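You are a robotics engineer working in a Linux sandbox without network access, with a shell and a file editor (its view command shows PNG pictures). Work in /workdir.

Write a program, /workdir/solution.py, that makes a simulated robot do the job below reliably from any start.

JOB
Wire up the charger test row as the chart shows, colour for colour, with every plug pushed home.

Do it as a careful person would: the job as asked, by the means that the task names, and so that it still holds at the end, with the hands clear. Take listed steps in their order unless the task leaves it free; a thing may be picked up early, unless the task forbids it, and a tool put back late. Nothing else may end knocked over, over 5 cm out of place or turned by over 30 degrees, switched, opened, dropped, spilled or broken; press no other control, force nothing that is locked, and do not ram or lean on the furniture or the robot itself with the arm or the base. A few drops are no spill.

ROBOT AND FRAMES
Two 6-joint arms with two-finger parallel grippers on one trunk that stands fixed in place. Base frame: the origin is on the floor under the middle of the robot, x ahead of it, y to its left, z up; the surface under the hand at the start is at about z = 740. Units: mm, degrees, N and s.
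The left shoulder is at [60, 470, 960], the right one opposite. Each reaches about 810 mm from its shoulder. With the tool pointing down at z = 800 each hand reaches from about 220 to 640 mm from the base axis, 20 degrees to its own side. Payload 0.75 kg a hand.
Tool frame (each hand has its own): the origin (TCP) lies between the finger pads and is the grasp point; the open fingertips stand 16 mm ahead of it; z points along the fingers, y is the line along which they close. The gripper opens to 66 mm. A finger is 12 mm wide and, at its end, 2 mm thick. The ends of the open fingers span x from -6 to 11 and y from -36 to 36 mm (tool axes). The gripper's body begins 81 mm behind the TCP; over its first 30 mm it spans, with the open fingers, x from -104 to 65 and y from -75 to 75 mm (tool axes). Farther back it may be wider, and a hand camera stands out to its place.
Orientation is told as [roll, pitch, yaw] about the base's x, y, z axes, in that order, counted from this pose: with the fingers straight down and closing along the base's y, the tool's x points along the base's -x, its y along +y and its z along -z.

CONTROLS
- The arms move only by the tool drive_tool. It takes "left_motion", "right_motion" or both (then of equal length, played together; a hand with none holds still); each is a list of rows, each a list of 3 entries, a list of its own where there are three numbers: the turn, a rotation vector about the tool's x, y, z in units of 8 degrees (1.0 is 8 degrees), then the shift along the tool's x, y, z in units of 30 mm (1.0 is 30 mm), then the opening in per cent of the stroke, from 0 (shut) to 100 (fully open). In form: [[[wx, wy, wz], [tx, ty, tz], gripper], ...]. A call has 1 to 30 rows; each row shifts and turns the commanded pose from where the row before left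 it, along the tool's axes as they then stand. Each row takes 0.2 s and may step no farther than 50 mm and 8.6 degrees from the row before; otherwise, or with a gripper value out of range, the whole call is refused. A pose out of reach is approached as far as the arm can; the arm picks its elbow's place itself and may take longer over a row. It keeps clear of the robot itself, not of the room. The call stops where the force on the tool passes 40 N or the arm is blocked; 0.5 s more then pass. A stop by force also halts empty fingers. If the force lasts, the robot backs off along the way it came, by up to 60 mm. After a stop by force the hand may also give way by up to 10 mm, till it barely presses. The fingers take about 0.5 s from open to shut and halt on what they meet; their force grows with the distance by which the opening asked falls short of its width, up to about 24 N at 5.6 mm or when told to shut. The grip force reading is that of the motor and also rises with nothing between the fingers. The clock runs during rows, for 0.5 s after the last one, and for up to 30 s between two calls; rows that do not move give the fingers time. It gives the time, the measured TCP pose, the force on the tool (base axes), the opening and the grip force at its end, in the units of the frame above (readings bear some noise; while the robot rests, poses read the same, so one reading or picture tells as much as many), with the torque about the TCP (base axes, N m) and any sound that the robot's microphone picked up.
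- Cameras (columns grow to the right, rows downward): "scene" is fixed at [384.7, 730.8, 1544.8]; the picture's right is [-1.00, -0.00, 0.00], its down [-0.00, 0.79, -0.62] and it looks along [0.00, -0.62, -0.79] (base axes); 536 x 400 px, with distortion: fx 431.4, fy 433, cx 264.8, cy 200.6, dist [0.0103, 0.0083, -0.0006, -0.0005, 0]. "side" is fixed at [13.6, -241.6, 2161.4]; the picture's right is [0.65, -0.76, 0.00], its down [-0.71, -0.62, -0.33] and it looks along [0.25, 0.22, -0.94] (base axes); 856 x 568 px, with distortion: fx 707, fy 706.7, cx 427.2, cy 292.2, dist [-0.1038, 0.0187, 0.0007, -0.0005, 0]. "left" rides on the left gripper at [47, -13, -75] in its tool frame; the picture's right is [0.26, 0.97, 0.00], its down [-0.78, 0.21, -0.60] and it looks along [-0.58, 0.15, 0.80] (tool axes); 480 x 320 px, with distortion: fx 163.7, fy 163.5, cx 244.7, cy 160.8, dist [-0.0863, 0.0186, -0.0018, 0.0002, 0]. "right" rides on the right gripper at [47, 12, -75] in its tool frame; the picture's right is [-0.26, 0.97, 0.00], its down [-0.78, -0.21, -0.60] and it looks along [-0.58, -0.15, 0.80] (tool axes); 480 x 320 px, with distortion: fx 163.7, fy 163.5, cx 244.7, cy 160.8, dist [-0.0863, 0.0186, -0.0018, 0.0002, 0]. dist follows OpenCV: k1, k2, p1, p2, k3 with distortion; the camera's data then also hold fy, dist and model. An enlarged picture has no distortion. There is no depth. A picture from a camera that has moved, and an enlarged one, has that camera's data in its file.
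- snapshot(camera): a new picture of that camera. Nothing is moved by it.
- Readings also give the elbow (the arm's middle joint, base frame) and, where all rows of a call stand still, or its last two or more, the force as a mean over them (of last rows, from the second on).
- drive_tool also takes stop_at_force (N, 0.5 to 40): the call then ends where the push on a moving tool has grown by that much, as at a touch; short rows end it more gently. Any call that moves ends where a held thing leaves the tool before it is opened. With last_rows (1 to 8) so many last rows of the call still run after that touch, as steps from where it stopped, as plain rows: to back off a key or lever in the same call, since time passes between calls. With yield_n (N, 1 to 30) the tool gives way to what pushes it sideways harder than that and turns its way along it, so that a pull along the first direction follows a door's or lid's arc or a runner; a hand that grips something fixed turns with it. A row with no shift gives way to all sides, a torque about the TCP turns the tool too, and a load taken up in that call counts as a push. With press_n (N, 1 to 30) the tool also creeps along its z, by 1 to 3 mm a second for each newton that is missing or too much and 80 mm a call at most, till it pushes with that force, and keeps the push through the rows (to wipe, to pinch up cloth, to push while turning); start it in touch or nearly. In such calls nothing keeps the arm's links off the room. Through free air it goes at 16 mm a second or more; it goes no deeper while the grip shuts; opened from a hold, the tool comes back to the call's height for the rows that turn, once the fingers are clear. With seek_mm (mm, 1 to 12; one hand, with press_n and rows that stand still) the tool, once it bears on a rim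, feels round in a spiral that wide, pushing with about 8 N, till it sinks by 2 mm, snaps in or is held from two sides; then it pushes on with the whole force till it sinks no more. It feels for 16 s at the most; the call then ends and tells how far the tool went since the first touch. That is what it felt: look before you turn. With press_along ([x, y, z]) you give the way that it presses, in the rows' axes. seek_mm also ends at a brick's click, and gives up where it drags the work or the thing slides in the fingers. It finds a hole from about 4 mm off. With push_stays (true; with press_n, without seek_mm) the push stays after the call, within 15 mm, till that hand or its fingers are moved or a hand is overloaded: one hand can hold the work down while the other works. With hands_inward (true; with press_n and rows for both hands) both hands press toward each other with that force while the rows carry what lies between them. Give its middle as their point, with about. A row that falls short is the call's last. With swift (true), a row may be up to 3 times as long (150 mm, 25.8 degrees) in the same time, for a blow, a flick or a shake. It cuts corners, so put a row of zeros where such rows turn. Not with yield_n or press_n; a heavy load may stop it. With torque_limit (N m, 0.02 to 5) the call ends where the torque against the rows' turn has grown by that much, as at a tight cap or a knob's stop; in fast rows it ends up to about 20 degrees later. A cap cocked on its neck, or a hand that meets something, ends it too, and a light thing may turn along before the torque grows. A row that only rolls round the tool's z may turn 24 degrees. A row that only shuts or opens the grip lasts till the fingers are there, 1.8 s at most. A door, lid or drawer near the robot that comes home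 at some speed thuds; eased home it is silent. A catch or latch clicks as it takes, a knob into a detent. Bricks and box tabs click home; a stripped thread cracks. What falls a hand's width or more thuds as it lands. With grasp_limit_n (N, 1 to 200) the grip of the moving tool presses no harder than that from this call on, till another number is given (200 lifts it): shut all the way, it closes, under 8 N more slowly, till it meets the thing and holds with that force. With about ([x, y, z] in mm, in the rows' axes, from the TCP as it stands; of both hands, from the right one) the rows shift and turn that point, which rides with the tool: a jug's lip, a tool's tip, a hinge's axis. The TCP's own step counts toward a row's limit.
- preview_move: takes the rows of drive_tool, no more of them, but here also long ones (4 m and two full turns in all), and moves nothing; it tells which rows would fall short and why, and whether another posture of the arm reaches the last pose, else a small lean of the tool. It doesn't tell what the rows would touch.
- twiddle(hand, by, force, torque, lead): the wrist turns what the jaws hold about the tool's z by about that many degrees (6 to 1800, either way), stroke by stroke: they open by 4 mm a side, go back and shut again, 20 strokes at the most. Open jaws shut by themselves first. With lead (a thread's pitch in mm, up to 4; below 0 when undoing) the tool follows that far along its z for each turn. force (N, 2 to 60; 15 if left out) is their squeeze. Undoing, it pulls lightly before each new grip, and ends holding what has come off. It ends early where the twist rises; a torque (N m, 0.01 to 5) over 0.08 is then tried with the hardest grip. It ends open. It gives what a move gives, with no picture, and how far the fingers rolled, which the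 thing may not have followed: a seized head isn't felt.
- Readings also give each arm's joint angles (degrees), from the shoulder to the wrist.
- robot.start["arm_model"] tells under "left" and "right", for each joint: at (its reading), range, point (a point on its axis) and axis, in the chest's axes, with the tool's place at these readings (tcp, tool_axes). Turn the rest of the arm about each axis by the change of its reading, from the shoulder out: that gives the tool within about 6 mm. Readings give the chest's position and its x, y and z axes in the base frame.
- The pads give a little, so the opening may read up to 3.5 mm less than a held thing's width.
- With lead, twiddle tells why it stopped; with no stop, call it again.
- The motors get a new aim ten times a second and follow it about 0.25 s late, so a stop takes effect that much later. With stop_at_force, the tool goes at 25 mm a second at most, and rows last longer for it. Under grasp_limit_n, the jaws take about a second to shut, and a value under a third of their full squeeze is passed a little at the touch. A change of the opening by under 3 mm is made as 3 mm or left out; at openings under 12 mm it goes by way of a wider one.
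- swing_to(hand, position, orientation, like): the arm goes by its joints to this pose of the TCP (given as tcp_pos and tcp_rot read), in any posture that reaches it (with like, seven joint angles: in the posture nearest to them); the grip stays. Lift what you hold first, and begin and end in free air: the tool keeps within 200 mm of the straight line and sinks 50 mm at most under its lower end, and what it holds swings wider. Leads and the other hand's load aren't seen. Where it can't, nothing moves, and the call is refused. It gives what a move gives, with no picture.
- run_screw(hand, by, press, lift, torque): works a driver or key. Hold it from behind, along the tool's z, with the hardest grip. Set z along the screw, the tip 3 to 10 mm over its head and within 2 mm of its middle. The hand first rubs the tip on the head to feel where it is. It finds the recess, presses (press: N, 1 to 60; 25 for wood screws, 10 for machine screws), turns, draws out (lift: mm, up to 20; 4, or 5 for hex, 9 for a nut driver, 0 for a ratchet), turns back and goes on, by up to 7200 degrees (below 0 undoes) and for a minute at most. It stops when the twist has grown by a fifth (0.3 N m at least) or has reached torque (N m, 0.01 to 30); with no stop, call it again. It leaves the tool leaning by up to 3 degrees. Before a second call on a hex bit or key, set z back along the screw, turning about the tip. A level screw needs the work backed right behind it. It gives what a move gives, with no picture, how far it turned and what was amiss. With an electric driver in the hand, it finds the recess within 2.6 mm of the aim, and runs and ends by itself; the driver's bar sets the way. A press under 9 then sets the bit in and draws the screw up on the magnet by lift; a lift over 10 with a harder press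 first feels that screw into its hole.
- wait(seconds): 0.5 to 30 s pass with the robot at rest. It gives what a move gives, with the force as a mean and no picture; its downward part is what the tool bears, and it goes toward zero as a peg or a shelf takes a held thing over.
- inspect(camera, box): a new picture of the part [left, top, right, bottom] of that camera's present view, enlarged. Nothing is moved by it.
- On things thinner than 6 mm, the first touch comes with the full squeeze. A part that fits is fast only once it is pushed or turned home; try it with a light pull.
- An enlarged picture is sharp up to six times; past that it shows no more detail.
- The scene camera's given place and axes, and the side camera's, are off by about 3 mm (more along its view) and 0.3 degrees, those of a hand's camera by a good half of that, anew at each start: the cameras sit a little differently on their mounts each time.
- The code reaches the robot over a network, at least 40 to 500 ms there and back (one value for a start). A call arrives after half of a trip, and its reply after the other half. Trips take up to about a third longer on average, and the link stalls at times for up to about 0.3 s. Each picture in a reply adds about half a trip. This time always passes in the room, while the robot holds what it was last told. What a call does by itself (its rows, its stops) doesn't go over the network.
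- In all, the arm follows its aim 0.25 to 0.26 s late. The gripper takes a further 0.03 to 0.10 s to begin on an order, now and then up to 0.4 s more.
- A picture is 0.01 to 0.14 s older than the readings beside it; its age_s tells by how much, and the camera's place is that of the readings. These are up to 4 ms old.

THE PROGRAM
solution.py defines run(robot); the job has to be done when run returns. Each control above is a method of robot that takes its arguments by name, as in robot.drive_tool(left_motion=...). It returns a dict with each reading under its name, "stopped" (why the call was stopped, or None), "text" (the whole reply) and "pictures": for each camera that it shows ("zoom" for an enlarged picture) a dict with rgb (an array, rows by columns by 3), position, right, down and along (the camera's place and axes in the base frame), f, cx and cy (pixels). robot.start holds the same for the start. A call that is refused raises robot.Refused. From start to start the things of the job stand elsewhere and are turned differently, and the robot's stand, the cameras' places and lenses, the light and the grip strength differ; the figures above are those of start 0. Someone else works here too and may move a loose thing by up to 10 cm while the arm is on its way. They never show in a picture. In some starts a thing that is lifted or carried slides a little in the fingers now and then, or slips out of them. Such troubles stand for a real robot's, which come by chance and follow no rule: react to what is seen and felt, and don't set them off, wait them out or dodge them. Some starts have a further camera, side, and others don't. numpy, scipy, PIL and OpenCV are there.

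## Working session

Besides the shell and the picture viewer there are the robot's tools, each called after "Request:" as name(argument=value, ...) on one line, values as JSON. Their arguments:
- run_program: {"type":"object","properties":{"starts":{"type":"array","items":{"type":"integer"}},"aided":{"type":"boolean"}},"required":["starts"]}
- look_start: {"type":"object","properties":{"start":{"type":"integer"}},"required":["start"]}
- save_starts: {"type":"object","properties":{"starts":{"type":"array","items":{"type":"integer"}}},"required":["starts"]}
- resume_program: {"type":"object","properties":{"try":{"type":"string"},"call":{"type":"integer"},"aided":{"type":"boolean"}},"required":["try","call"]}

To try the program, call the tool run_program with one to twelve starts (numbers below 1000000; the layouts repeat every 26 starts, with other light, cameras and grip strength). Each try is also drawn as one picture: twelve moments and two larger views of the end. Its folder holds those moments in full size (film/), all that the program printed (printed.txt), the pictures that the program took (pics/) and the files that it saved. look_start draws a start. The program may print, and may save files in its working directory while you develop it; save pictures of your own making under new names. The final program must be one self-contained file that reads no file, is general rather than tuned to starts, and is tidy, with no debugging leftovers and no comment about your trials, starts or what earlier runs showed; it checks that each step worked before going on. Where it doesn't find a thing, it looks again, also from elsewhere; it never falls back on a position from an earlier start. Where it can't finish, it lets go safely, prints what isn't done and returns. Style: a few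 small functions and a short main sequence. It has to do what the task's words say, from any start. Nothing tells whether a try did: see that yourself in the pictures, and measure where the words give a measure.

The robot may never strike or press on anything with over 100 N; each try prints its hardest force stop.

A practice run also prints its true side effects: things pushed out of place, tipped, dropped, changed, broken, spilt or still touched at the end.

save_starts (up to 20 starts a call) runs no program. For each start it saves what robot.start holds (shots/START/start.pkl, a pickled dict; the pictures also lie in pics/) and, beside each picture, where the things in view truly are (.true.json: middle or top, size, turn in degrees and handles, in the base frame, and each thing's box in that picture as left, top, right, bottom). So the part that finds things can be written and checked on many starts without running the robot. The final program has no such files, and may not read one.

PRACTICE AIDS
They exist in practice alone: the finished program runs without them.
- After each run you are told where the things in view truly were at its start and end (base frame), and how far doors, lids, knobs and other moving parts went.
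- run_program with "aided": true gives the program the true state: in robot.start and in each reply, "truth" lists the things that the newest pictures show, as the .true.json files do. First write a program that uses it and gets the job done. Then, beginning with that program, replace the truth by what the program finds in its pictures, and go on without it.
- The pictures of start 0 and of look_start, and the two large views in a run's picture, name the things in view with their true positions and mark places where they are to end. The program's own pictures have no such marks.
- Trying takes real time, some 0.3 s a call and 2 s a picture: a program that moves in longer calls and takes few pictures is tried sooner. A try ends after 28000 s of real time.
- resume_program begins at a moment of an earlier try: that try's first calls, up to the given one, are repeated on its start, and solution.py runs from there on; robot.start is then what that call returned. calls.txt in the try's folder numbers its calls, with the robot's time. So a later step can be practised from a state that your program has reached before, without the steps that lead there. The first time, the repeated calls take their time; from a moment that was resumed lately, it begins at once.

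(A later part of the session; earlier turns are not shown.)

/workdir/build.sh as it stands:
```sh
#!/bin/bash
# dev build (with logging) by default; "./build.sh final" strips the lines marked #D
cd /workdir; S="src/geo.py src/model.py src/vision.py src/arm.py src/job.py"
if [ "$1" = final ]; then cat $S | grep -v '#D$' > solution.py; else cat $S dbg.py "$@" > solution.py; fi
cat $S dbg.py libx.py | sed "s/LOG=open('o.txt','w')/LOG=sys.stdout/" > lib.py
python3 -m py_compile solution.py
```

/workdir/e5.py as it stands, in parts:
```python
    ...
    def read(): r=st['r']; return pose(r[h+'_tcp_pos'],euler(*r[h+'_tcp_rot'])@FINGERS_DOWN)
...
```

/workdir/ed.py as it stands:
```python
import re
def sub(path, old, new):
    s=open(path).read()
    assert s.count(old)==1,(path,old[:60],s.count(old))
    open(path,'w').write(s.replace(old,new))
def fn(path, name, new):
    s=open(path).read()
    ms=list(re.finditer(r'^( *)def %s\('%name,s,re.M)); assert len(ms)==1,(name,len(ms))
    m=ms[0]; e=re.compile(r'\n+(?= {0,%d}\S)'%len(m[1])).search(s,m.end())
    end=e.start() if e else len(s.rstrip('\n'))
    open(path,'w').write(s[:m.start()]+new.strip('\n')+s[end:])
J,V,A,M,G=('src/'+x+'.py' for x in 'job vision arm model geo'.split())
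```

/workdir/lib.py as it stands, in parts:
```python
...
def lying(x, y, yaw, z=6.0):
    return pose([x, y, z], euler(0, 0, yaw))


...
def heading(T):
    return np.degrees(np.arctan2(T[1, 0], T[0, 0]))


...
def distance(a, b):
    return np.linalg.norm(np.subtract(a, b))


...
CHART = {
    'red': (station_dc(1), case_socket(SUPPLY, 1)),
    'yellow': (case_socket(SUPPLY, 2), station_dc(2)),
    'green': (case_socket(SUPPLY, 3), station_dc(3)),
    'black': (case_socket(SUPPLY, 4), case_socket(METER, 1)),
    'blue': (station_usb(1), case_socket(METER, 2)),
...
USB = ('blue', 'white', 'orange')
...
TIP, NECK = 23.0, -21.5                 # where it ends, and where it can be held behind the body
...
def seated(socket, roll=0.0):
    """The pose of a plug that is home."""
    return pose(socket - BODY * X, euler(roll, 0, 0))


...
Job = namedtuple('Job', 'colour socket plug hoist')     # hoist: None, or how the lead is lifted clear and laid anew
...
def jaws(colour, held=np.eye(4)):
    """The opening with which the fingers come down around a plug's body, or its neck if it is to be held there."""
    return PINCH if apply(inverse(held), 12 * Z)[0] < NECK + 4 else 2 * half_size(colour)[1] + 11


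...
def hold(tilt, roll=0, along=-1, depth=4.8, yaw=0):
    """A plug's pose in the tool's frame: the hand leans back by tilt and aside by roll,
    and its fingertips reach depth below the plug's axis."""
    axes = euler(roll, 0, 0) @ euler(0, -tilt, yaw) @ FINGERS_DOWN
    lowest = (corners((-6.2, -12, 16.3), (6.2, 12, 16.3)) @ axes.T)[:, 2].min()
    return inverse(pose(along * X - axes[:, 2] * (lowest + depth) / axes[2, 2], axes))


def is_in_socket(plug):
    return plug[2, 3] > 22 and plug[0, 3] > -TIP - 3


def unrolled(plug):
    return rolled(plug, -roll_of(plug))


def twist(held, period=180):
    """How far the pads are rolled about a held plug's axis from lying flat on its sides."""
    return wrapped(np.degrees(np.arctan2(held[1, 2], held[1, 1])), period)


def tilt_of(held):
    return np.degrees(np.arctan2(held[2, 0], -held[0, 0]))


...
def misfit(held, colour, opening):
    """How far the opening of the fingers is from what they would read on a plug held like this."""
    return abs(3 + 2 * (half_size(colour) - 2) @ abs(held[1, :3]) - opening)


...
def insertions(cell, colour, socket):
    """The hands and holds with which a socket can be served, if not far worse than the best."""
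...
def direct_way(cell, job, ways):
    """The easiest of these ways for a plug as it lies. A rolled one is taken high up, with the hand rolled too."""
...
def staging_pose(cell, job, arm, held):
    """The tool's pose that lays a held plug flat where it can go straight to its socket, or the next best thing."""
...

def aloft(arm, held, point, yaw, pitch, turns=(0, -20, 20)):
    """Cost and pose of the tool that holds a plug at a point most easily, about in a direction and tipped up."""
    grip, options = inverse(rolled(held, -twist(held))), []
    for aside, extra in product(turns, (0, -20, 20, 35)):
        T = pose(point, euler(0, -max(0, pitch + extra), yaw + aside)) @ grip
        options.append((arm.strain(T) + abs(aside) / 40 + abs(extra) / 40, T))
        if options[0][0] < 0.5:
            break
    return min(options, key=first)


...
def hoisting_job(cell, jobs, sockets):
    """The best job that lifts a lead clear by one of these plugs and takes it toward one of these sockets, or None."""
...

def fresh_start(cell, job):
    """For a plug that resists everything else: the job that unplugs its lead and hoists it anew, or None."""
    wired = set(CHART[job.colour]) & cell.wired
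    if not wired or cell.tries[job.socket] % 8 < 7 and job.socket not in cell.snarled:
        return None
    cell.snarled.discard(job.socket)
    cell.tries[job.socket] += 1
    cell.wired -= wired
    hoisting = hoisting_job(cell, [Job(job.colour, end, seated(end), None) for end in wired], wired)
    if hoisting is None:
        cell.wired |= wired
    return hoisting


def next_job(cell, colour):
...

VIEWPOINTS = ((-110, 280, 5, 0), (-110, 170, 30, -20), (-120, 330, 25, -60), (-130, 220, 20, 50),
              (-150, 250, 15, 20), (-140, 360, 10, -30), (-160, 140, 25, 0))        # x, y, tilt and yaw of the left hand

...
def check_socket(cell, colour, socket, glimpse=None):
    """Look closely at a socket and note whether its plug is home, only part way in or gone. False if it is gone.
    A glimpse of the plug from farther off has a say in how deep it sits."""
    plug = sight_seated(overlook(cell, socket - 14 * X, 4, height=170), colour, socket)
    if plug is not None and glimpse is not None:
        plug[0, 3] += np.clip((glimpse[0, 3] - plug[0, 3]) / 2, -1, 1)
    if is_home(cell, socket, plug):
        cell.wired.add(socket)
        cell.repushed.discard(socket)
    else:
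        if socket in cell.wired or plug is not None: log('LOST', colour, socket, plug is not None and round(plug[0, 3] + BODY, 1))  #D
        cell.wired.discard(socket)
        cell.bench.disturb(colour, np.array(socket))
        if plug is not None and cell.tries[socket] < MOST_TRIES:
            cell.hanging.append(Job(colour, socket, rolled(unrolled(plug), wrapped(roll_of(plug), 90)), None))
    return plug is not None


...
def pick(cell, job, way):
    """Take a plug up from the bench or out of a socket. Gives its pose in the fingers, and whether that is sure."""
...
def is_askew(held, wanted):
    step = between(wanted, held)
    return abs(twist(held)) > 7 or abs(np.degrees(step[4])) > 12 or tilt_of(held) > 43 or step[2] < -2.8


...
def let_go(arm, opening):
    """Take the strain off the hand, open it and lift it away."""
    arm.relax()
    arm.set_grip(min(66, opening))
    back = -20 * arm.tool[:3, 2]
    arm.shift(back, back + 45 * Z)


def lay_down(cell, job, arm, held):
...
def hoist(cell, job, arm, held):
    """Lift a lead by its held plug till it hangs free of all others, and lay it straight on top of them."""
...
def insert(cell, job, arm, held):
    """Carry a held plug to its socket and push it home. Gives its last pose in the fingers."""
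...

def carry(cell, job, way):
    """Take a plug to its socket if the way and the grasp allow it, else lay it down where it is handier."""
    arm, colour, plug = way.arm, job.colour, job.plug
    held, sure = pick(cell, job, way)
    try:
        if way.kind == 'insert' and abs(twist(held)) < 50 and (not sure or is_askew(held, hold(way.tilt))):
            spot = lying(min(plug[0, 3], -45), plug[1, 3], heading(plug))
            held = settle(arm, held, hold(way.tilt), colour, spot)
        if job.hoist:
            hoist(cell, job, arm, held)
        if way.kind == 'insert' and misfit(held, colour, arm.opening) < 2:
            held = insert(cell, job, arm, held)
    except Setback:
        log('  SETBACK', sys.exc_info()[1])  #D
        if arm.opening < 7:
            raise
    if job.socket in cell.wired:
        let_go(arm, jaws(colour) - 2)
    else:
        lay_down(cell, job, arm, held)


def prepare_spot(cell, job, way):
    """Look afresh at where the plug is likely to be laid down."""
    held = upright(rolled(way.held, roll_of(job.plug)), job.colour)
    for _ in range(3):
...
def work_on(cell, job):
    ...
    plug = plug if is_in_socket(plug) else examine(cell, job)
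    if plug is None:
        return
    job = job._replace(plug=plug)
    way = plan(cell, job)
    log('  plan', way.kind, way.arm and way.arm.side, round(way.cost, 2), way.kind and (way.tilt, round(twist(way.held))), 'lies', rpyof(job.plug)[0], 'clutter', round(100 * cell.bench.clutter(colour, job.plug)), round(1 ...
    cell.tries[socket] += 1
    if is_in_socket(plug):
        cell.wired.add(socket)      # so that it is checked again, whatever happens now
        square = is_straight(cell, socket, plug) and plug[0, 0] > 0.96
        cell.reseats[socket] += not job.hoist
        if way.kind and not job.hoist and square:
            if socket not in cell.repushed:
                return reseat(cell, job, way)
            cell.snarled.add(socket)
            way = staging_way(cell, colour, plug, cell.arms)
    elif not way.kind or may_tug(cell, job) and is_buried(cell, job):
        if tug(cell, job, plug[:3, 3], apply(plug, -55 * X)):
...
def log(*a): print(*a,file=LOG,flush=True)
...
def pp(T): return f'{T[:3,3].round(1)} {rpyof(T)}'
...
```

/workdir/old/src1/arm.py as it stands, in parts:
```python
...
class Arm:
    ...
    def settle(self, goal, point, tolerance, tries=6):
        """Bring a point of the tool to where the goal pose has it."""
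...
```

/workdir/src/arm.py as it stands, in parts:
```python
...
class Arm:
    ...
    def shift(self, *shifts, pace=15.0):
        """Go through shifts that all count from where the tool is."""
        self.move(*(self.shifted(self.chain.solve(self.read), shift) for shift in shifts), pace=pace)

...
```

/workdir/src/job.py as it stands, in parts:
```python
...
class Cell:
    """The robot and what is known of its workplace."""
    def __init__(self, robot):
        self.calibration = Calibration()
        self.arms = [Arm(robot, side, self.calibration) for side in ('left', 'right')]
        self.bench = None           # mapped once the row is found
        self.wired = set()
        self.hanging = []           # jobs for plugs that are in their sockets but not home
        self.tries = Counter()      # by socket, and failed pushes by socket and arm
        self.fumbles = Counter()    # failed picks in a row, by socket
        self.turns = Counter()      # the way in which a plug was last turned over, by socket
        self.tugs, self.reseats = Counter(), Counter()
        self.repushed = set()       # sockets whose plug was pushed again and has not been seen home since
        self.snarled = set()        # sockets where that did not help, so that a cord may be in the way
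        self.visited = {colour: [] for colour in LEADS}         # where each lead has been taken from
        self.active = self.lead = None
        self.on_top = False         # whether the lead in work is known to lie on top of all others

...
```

```bash
cd /workdir && cp -r src old/src_039 && cat > e.py <<'E'
from ed import *
sub(J, '''def is_in_socket(plug):
    return plug[2, 3] > 22 and plug[0, 3] > -TIP - 3
''','''def is_in_socket(plug):
    return plug[2, 3] > 22 and plug[0, 3] > -TIP - 3


def nearest_socket(job):
    return min(CHART[job.colour], key=lambda socket: distance(job.plug[:3, 3], socket))
''')
fn(J,'fresh_start','''def fresh_start(cell, job):
    """For a plug that resists everything else: the job that unplugs its lead and hoists it anew, or None.
    The two plugs change places, so that the cord bends the other way."""
    wired = set(CHART[job.colour]) & cell.wired
    if not wired or cell.tries[job.socket] % 8 < 7 and job.socket not in cell.snarled:
        return None
    cell.snarled.discard(job.socket)
    cell.tries[job.socket] += 1
    cell.wired -= wired
    hoisting = hoisting_job(cell, [Job(job.colour, end, seated(end), None) for end in wired], [job.socket])
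    if hoisting is None:
        cell.wired |= wired
    return hoisting
''')
sub(J,'''        cell.wired.discard(socket)
        way.arm.shift(''','''        cell.wired.discard(nearest_socket(job))
        way.arm.shift(''')
sub(J,'''        cell.wired.add(socket)      # so that it is checked again, whatever happens now
''','''        cell.wired.add(nearest_socket(job))     # so that it is checked again, whatever happens now
''')
sub(J,'''def aloft(arm''','''def onward_way(cell, job, way, held):
    """For a plug that was taken to be laid down: that spot, and the way on from there if the same hand has one."""
    laid = staging_pose(cell, job, way.arm, held) @ held
    spot = lying(*laid[:2, 3], heading(laid))
    ways = [other for other in insertions(cell, job.colour, job.socket) if other.arm is way.arm]
    onward = direct_way(cell, job._replace(plug=spot), ways)
    return spot, onward if onward.kind and tilt_of(held) < 45 else way


def aloft(arm''')
fn(J,'carry','''def carry(cell, job, way):
    """Take a plug to its socket if the way and the grasp allow it, else lay it down where it is handier.
    One that tends to roll on its side is not let go there if a change of grip will do."""
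    arm, colour, plug = way.arm, job.colour, job.plug
    held, sure = pick(cell, job, way)
    spot = lying(min(plug[0, 3], -45), plug[1, 3], heading(plug))
    if way.kind == 'stage' and cell.turns[job.socket] and not job.hoist and abs(twist(held)) < 50:
        sure, (spot, way) = False, onward_way(cell, job, way, held)
        log('  ONWARD', way.kind, way.tilt, pp(spot))  #D
    try:
        if way.kind == 'insert' and abs(twist(held)) < 50 and (not sure or is_askew(held, hold(way.tilt))):
            held = settle(arm, held, hold(way.tilt), colour, spot)
        if job.hoist:
            hoist(cell, job, arm, held)
        if way.kind == 'insert' and misfit(held, colour, arm.opening) < 2:
            held = insert(cell, job, arm, held)
    except Setback:
        log('  SETBACK', sys.exc_info()[1])  #D
        if arm.opening < 7:
            raise
    if job.socket in cell.wired:
        let_go(arm, jaws(colour) - 2)
    else:
        lay_down(cell, job, arm, held)
''')
sub(J,'''VIEWPOINTS = ((-110, 280, 5, 0), (-110, 170, 30, -20), (-120, 330, 25, -60), (-130, 220, 20, 50),
              (-150, 250, 15, 20), (-140, 360, 10, -30), (-160, 140, 25, 0))        # x, y, tilt and yaw of the left hand''','''VIEWPOINTS = ((-110, 280, 5, 0), (-110, 170, 30, -20), (-120, 330, 25, -60), (-130, 220, 20, 50),
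              (-150, 250, 15, 20), (-140, 360, 10, -30), (-160, 140, 25, 0))    # x, y, tilt and yaw of the left hand''')
E
python3 e.py; cat force_snarl.py; cat src/arm.py | sed -n 1,291p | head -300
```

```text
_home, _run, FORCE = is_home, run, {}
def is_home(cell, socket, plug):
    if socket == FORCE.get('socket') and plug is not None:
        if cell.reseats[socket] >= 2: FORCE.clear()
        elif len(cell.wired) + len(cell.hanging) >= 13: log('FORCED', socket); return False
    return _home(cell, socket, plug)
def run(robot):
    ends = [end for colour in LEADS for end in CHART[colour]]
    FORCE['socket'] = ends[int(abs(sum(robot.start['left_tcp_pos']) + sum(robot.start['right_tcp_pos'])) * 10) % 14]
    return _run(robot)


# ---------------------------------------------------------------- the robot

class Calibration:
    """A Kalman filter over the row's place and, for each arm, its joint offsets and camera mount."""

    def __init__(self):
        self.restart(pose())

    def restart(self, row, doubt=0.0):
        arm = np.r_[0.7, 0.6, 0.8, 2.5, 1.5, 2.5, [1.7] * 3, np.radians([0.2] * 3)]
        self.x = np.r_[row[:3, 3], heading(row), np.zeros(24)]
        self.P = np.diag(np.r_[doubt, doubt, 2, doubt / 6, arm, arm] ** 2)

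    @staticmethod
    def split(x, side):
        own = x[4:16] if side == 'left' else x[16:]
        return pose(x[:3], euler(0, 0, x[3])), own[:6], own[6:]

    def camera(self, arm, view, x):
        row, offsets, mount = self.split(x, arm.side)
        error = arm.chain.forward(view.joints + offsets) @ inverse(arm.chain.forward(view.joints))
        return inverse(row) @ moved(error @ view.told, mount)

    def update(self, arm, view, search=False):
        """Fit the row in a view of this arm's camera, and learn from the fit if it is sound."""
        guess = self.camera(arm, view, self.x)
        A = np.transpose([between(guess, self.camera(arm, view, self.x + 0.001 * e)) / 0.001 for e in np.eye(28)])
        S = A @ self.P @ A.T + spread(0.5, 0.15)
        reach, span = max(3.0, view.f / 60), np.clip(2.5 * np.degrees(S.diagonal()[3:].max() ** 0.5), 2, 8)
        fit = fit_edges(view, row_outline, guess, S, np.r_[reach, np.geomspace(reach, 2, 5)], 0.6,
                        start=swing_search(view, guess, span) if search else None)
        step = between(guess, fit.pose)
        weight = np.linalg.inv(S)
        if fit.found < 20 or fit.share < (0.55 if search else 0.4) or step @ weight @ step > 30:
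            return None
        gain = self.P @ A.T @ weight
        self.x = self.x + gain @ step
        self.P = self.P - gain @ (S - fit.covariance) @ gain.T + 1e-4 * np.diag(np.diag(self.P))
        view.pose = fit.pose
        return fit

    def learn(self, sightings, guess):
        """Fit the views of both arms from scratch. A false fit misleads all later ones, so that is done in many
        orders, from the guessed row and from the best so far. True if four views of each arm fit in the end."""
        runs, shuffled = [], np.random.default_rng(0).permutation
        for again in (False, True) * 6:
            self.restart(*((self.split(max(runs, key=first)[1], 'left')[0], 12) if again else (guess, 25)))
            fits = [(arm.side, self.update(arm, view, search=True)) for arm, view in shuffled(sightings)]
            sound = Counter(side for side, fit in fits if fit)
            runs.append((sum(fit.merit for _, fit in fits if fit), self.x, self.P, sound))
            log('cal', again, round(runs[-1][0]), [fit and round(fit.share, 2) for _, fit in fits], pp(self.split(self.x, 'left')[0]), self.x[4:10], self.x[16:22])  #D
        _, self.x, self.P, sound = max(runs, key=first)
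        return min(sound['left'], sound['right']) >= 4

    def centre(self, arm, point):
        """Learn that a point given in the camera's axes lies midway between the fingers."""
        def aside(x):
            return apply(moved(arm.mount, self.split(x, arm.side)[2]), point)[1]

        A = np.array([(aside(self.x + 0.001 * e) - aside(self.x)) / 0.001 for e in np.eye(28)])
        gain = self.P @ A / (A @ self.P @ A + 0.4)
        self.x, self.P = self.x - gain * aside(self.x), self.P - np.outer(gain, A @ self.P)


class Setback(Exception):
    """A step that did not work. The hand lets go and the step is planned anew."""


class Arm:
    """One arm with its camera. Poses are true ones in the row's frame unless they are called read."""
    PLAY = np.array([0.15, 0.85, 0.5, 0.25, 0.25, 0.2])       # half the friction dead band of each joint
    STIFFNESS = np.array([3.4, 3.8, 5.0, 2.0, 2.0, 2.0])      # N m a degree
    SAFE = 112.0                                              # a height of the TCP that clears everything

    def __init__(self, robot, side, calibration):
        self.robot, self.side, self.calibration = robot, side, calibration
        self.chain = Chain(robot.start, side)
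        self.sounds = ''
        self.note(robot.start)
        self.aim, self.grip = self.read, 66.0
        self.lens = robot.start['pictures'][side]
        view = View(self.lens)
        self.gains = view.gains
        self.mount = inverse(self.chain.forward(self.chain.start)) @ view.told

    def note(self, reply):
        self.reply = reply
        self.read = pose(reply[self.side + '_tcp_pos'], euler(*reply[self.side + '_tcp_rot']) @ FINGERS_DOWN)
        self.joints = np.array(reply[self.side + '_joint angles'])[Chain.JOINTS]
        self.opening = reply[self.side + '_opening']
        self.force = np.array(reply[self.side + '_ft_force'])
        self.listen(reply)

    def listen(self, reply):
        self.sounds += reply.get('heard') or ''
        if reply.get('heard'): log('  HEARD', reply['heard'], self.side, reply.get('time'))  #D

    @property
    def errors(self):
        return self.calibration.split(self.calibration.x, self.side)

    @property
    def tool(self):
        row, offsets, _ = self.errors
        error = self.chain.forward(self.joints + offsets) @ inverse(self.chain.forward(self.joints))
        return inverse(row) @ error @ self.read

    @property
    def camera(self):
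        """The camera's pose in the tool's frame."""
        return moved(self.mount, self.errors[2])

    def solve(self, T):
        """The joint readings for a pose, or None where it is beyond the arm or near a singularity."""
        row, offsets, _ = self.errors
        q = self.chain.solve(row @ T)
        return q - offsets if q is not None and self.chain.allows(q - offsets) else None

    def strain(self, T):
        """0 for an easy posture, more toward the limits."""
        q = self.solve(T)
        if q is None:
            return np.inf
        limits = np.maximum(0, np.maximum(self.chain.limits[:, 0] - q, q - self.chain.limits[:, 1]) + 14).sum() / 8
        return limits + max(0, 55 - q[2], q[2] - 135) / 14 + max(0, 25 - q[4]) / 8

    def winds(self, A, B):
        """Whether the hand would go the long way round between two poses, winding up a cord that it holds."""
        start, end = self.solve(A), self.solve(B)
        return start is not None and end is not None and abs(self.chain.swing(start, end)) > 0.95 * np.pi

    def drive(self, reads, pace=45.0, **options):
        """Play read poses in rows of at most pace mm. Raises a Setback if something stops the hand."""
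        rows, aims = [], [self.aim]
        for T in reads:
            start, whole = aims[-1], between(aims[-1], T)
            count = int(max(np.linalg.norm(whole[:3]) / pace, np.degrees(np.linalg.norm(whole[3:])) / 8.4)) + 1
            aims += [moved(start, whole * (i + 1) / count) for i in range(count)]
        for a, b in zip(aims, aims[1:]):
            step = between(a, b)
            rows.append([(np.degrees(step[3:]) / 8).tolist(), (step[:3] / 30).tolist(), self.grip / 0.66])
        for i in range(0, len(rows), 30):
            self.note(self.robot.drive_tool(**{self.side + '_motion': rows[i:i + 30]}, **options))
            if self.reply['stopped']:
                self.aim = self.read
                log('STOP', self.side, self.reply['stopped'], self.tool[:3, 3])  #D
                raise Setback(self.reply['stopped'])
            if 'reach' in self.reply['text']: log('SHORT', [l[l.index('reach') - 80:][:200] for l in self.reply['text'].split('\n') if 'reach' in l])  #D
        self.aim = aims[-1]
        rec_drive(self)  #D
        if np.linalg.norm(self.force) > 36.5:
            self.ease()

    def ease(self):
        """Back off a little from the force limit, at which the robot drops its aim without a word."""
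        self.drive([moved(self.aim, 0.12 * between(self.aim, self.read))])
        log('  EASED', self.force)  #D
        if np.linalg.norm(self.force) < 17:
            self.aim = self.read

    def relax(self):
        self.drive([self.read], pace=10)

    def move(self, *postures, pace=40.0):
        """Go through joint angles on straight lines, as far as the arm's reach allows that."""
        qs = [self.chain.solve(self.aim)]
        for q in postures:
            qs += self.chain.line(qs[-1], q, pace)
        self.drive([self.chain.forward(q) for q in qs[1:] + qs[-1:]])
        for _ in range(3):      # far out, the arm rises slowly
            if distance(self.read[:3, 3], self.aim[:3, 3]) > 20:
                log('  lagging', self.aim[:3, 3] - self.read[:3, 3])  #D
                self.drive([self.aim] * 4)
        read = self.chain.solve(self.read)
        self.aim = self.chain.forward(read + np.clip(qs[-1] - read, -1.3 * self.PLAY, 1.3 * self.PLAY))
        if distance(self.read[:3, 3], self.chain.forward(qs[-1])[:3, 3]) > 30:
            raise Setback('the hand is held back')

    def shifted(self, q, shift):
        """The posture that shifts the tool from another: without a turn where the arm can do that."""
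        shift = self.errors[0][:3, :3] @ shift
        straight = self.chain.solve(pose(shift) @ self.chain.forward(q))
        sound = straight is not None and self.chain.allows(straight) and abs(straight - q).max() < 45
        return straight if sound else self.chain.shifted(q, shift)

    def shift(self, *shifts, pace=15.0):
        """Go through shifts that all count from where the tool is."""
        self.move(*(self.shifted(self.chain.solve(self.read), shift) for shift in shifts), pace=pace)

    def posture(self, T):
        q = self.solve(T)
        if q is None:
            raise Setback('out of reach')
        return q

    def above(self, q):
        return self.shifted(q, max(0, self.SAFE + BENCH_HEIGHT - self.chain.forward(q)[2, 3]) * Z)

    def travel(self, q, pace=40.0):
        """Go to a posture, over the top unless it is close by."""
        goal = self.chain.forward(q)
        if distance(self.read[:2, 3], goal[:2, 3]) < 25 and np.linalg.norm(between(self.read, goal)[3:]) < 0.5:
            self.move(q, pace=pace / 2)
        else:
            self.move(self.above(self.chain.solve(self.read)), self.above(q), q, pace=pace)

    def park(self):
        beside = pose([330, 440 if self.side == 'left' else -440, BENCH_HEIGHT + 240], FINGERS_DOWN)
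        self.travel(self.posture(inverse(self.errors[0]) @ beside))

    def set_grip(self, opening, force=200):
        self.grip = float(opening)
        self.drive([self.aim] * 4, grasp_limit_n=force)

    def close(self):
        """Shut the fingers with the strain taken off the hand, and go on if their jolt stops the call."""
        self.relax()
        try:
            self.set_grip(0)
        except Setback:
            self.set_grip(0)

    def look(self, point=None, zoom=1.0, balance=False):
        """A picture, enlarged around a point of the row's frame, with the fingers masked."""
        size = np.array(self.lens['rgb'].shape[1::-1])
        middle = size / 2
        if point is not None:
            local = apply(inverse(self.tool @ self.camera), point)
            ray = local[:2] / max(local[2], 1)
            k1, k2 = self.lens['dist'][:2]
            r2 = min(ray @ ray, 4)
            middle = self.lens['f'] * ray * (1 + k1 * r2 + k2 * r2 ** 2) + [self.lens['cx'], self.lens['cy']]
        half = size / zoom / 2
        middle = np.clip(middle, half, size - half)
        box = [int(round(v)) for v in np.r_[middle - half, middle + half]]
        reply = self.robot.inspect(camera=self.side, box=box)
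        self.listen(reply)
        view = View(reply['pictures']['zoom'], self.gains, balance)
        self.gains, view.joints = view.gains, self.joints
        view.pose = self.calibration.camera(self, view, self.calibration.x)
        for part in fingers(self.opening):
            view.hide(apply(inverse(self.camera), part), view.f / 160)
        return view


class Glide:
    """Fine moves of a point of the tool. The wrist rests, while each of the three big joints
    is aimed past its friction, whose share is learnt from step to step."""

    def __init__(self, arm, point, goal, offset):
        """Start with the point at an offset from where the goal pose has it."""
        self.arm, self.point = arm, point
        self.lead, self.way = np.zeros(3), np.zeros(3)
        self.target, self.joints = apply(goal, point), arm.posture(goal)
        arm.travel(arm.chain.shifted(self.joints, arm.errors[0][:3, :3] @ offset, point), pace=30)

    @property
    def error(self):
        return apply(self.arm.tool, self.point) - self.target

    @property
    def slopes(self):
        return self.arm.errors[0][:3, :3].T @ self.arm.chain.slopes(self.arm.joints, self.point)

    @property
    def push(self):
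        """How far the aim leads the point beyond what friction needs, in mm."""
        return self.slopes[:, :3] @ self.lead

    def reading(self):
        return (self.arm.chain.solve(self.arm.read)[:3] + self.arm.joints[:3]) / 2

    def aim_at(self, goal, pace, bend=0.0):
        aim = np.r_[goal + self.lead + self.way * Arm.PLAY[:3], self.joints[3:]] + bend
        self.arm.drive([self.arm.chain.forward(aim)], pace)

    def step(self, shift, gain=0.4):
        wanted = np.linalg.solve(self.slopes[:, :3], shift)
        self.way = np.where(abs(wanted) > 0.03, np.sign(wanted), self.way)
        goal = self.reading() + wanted
        self.aim_at(goal, max(1.5, np.linalg.norm(shift) / 2))
        self.lead = np.clip(self.lead + gain * (goal - self.reading()), -4, 4)

    def press(self, force, resting=None):
        """Bend every joint so far that the point, which must bear on something, pushes with a force in N.
        A resting joint leaves part of its load to its friction, which keeps the force reading low."""
        self.way = np.sign(np.linalg.solve(self.slopes[:, :3], force)) * np.where(np.arange(3) == resting, -0.4, 1)
        self.aim_at(self.reading(), 10, np.degrees(force @ self.slopes) / 1000 / Arm.STIFFNESS)
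        log('    p', force, self.error, self.arm.force, self.arm.opening)  #D
```

```bash
cd /workdir && cat > e.py <<'E'
from ed import *
sub(J,'''    cell.snarled.discard(job.socket)
    cell.tries[job.socket] += 1
''','''    cell.snarled.discard(job.socket)
''')
s=open(J).read().replace('cell.turns[job.socket]','cell.turns[job.colour]').replace('was last turned over, by socket','was last turned over, by colour')
open(J,'w').write(s)
E
python3 e.py; grep -n "cell.turns\|self.turns" src/job.py; cat > force_onward.py <<'E'

_init = Cell.__init__
def _init2(self, robot):
    _init(self, robot)
    for colour in USB: self.turns[colour] = 1
Cell.__init__ = _init2
E
./build.sh force_snarl.py force_onward.py
```

```text
83:        self.turns = Counter()      # the way in which a plug was last turned over, by colour
205:        again = twist(held) * cell.turns[job.colour] > 0
859:    cell.turns[job.colour] = np.sign(twist(way.held))
1005:    if way.kind == 'stage' and cell.turns[job.colour] and not job.hoist and abs(twist(held)) < 50:
```

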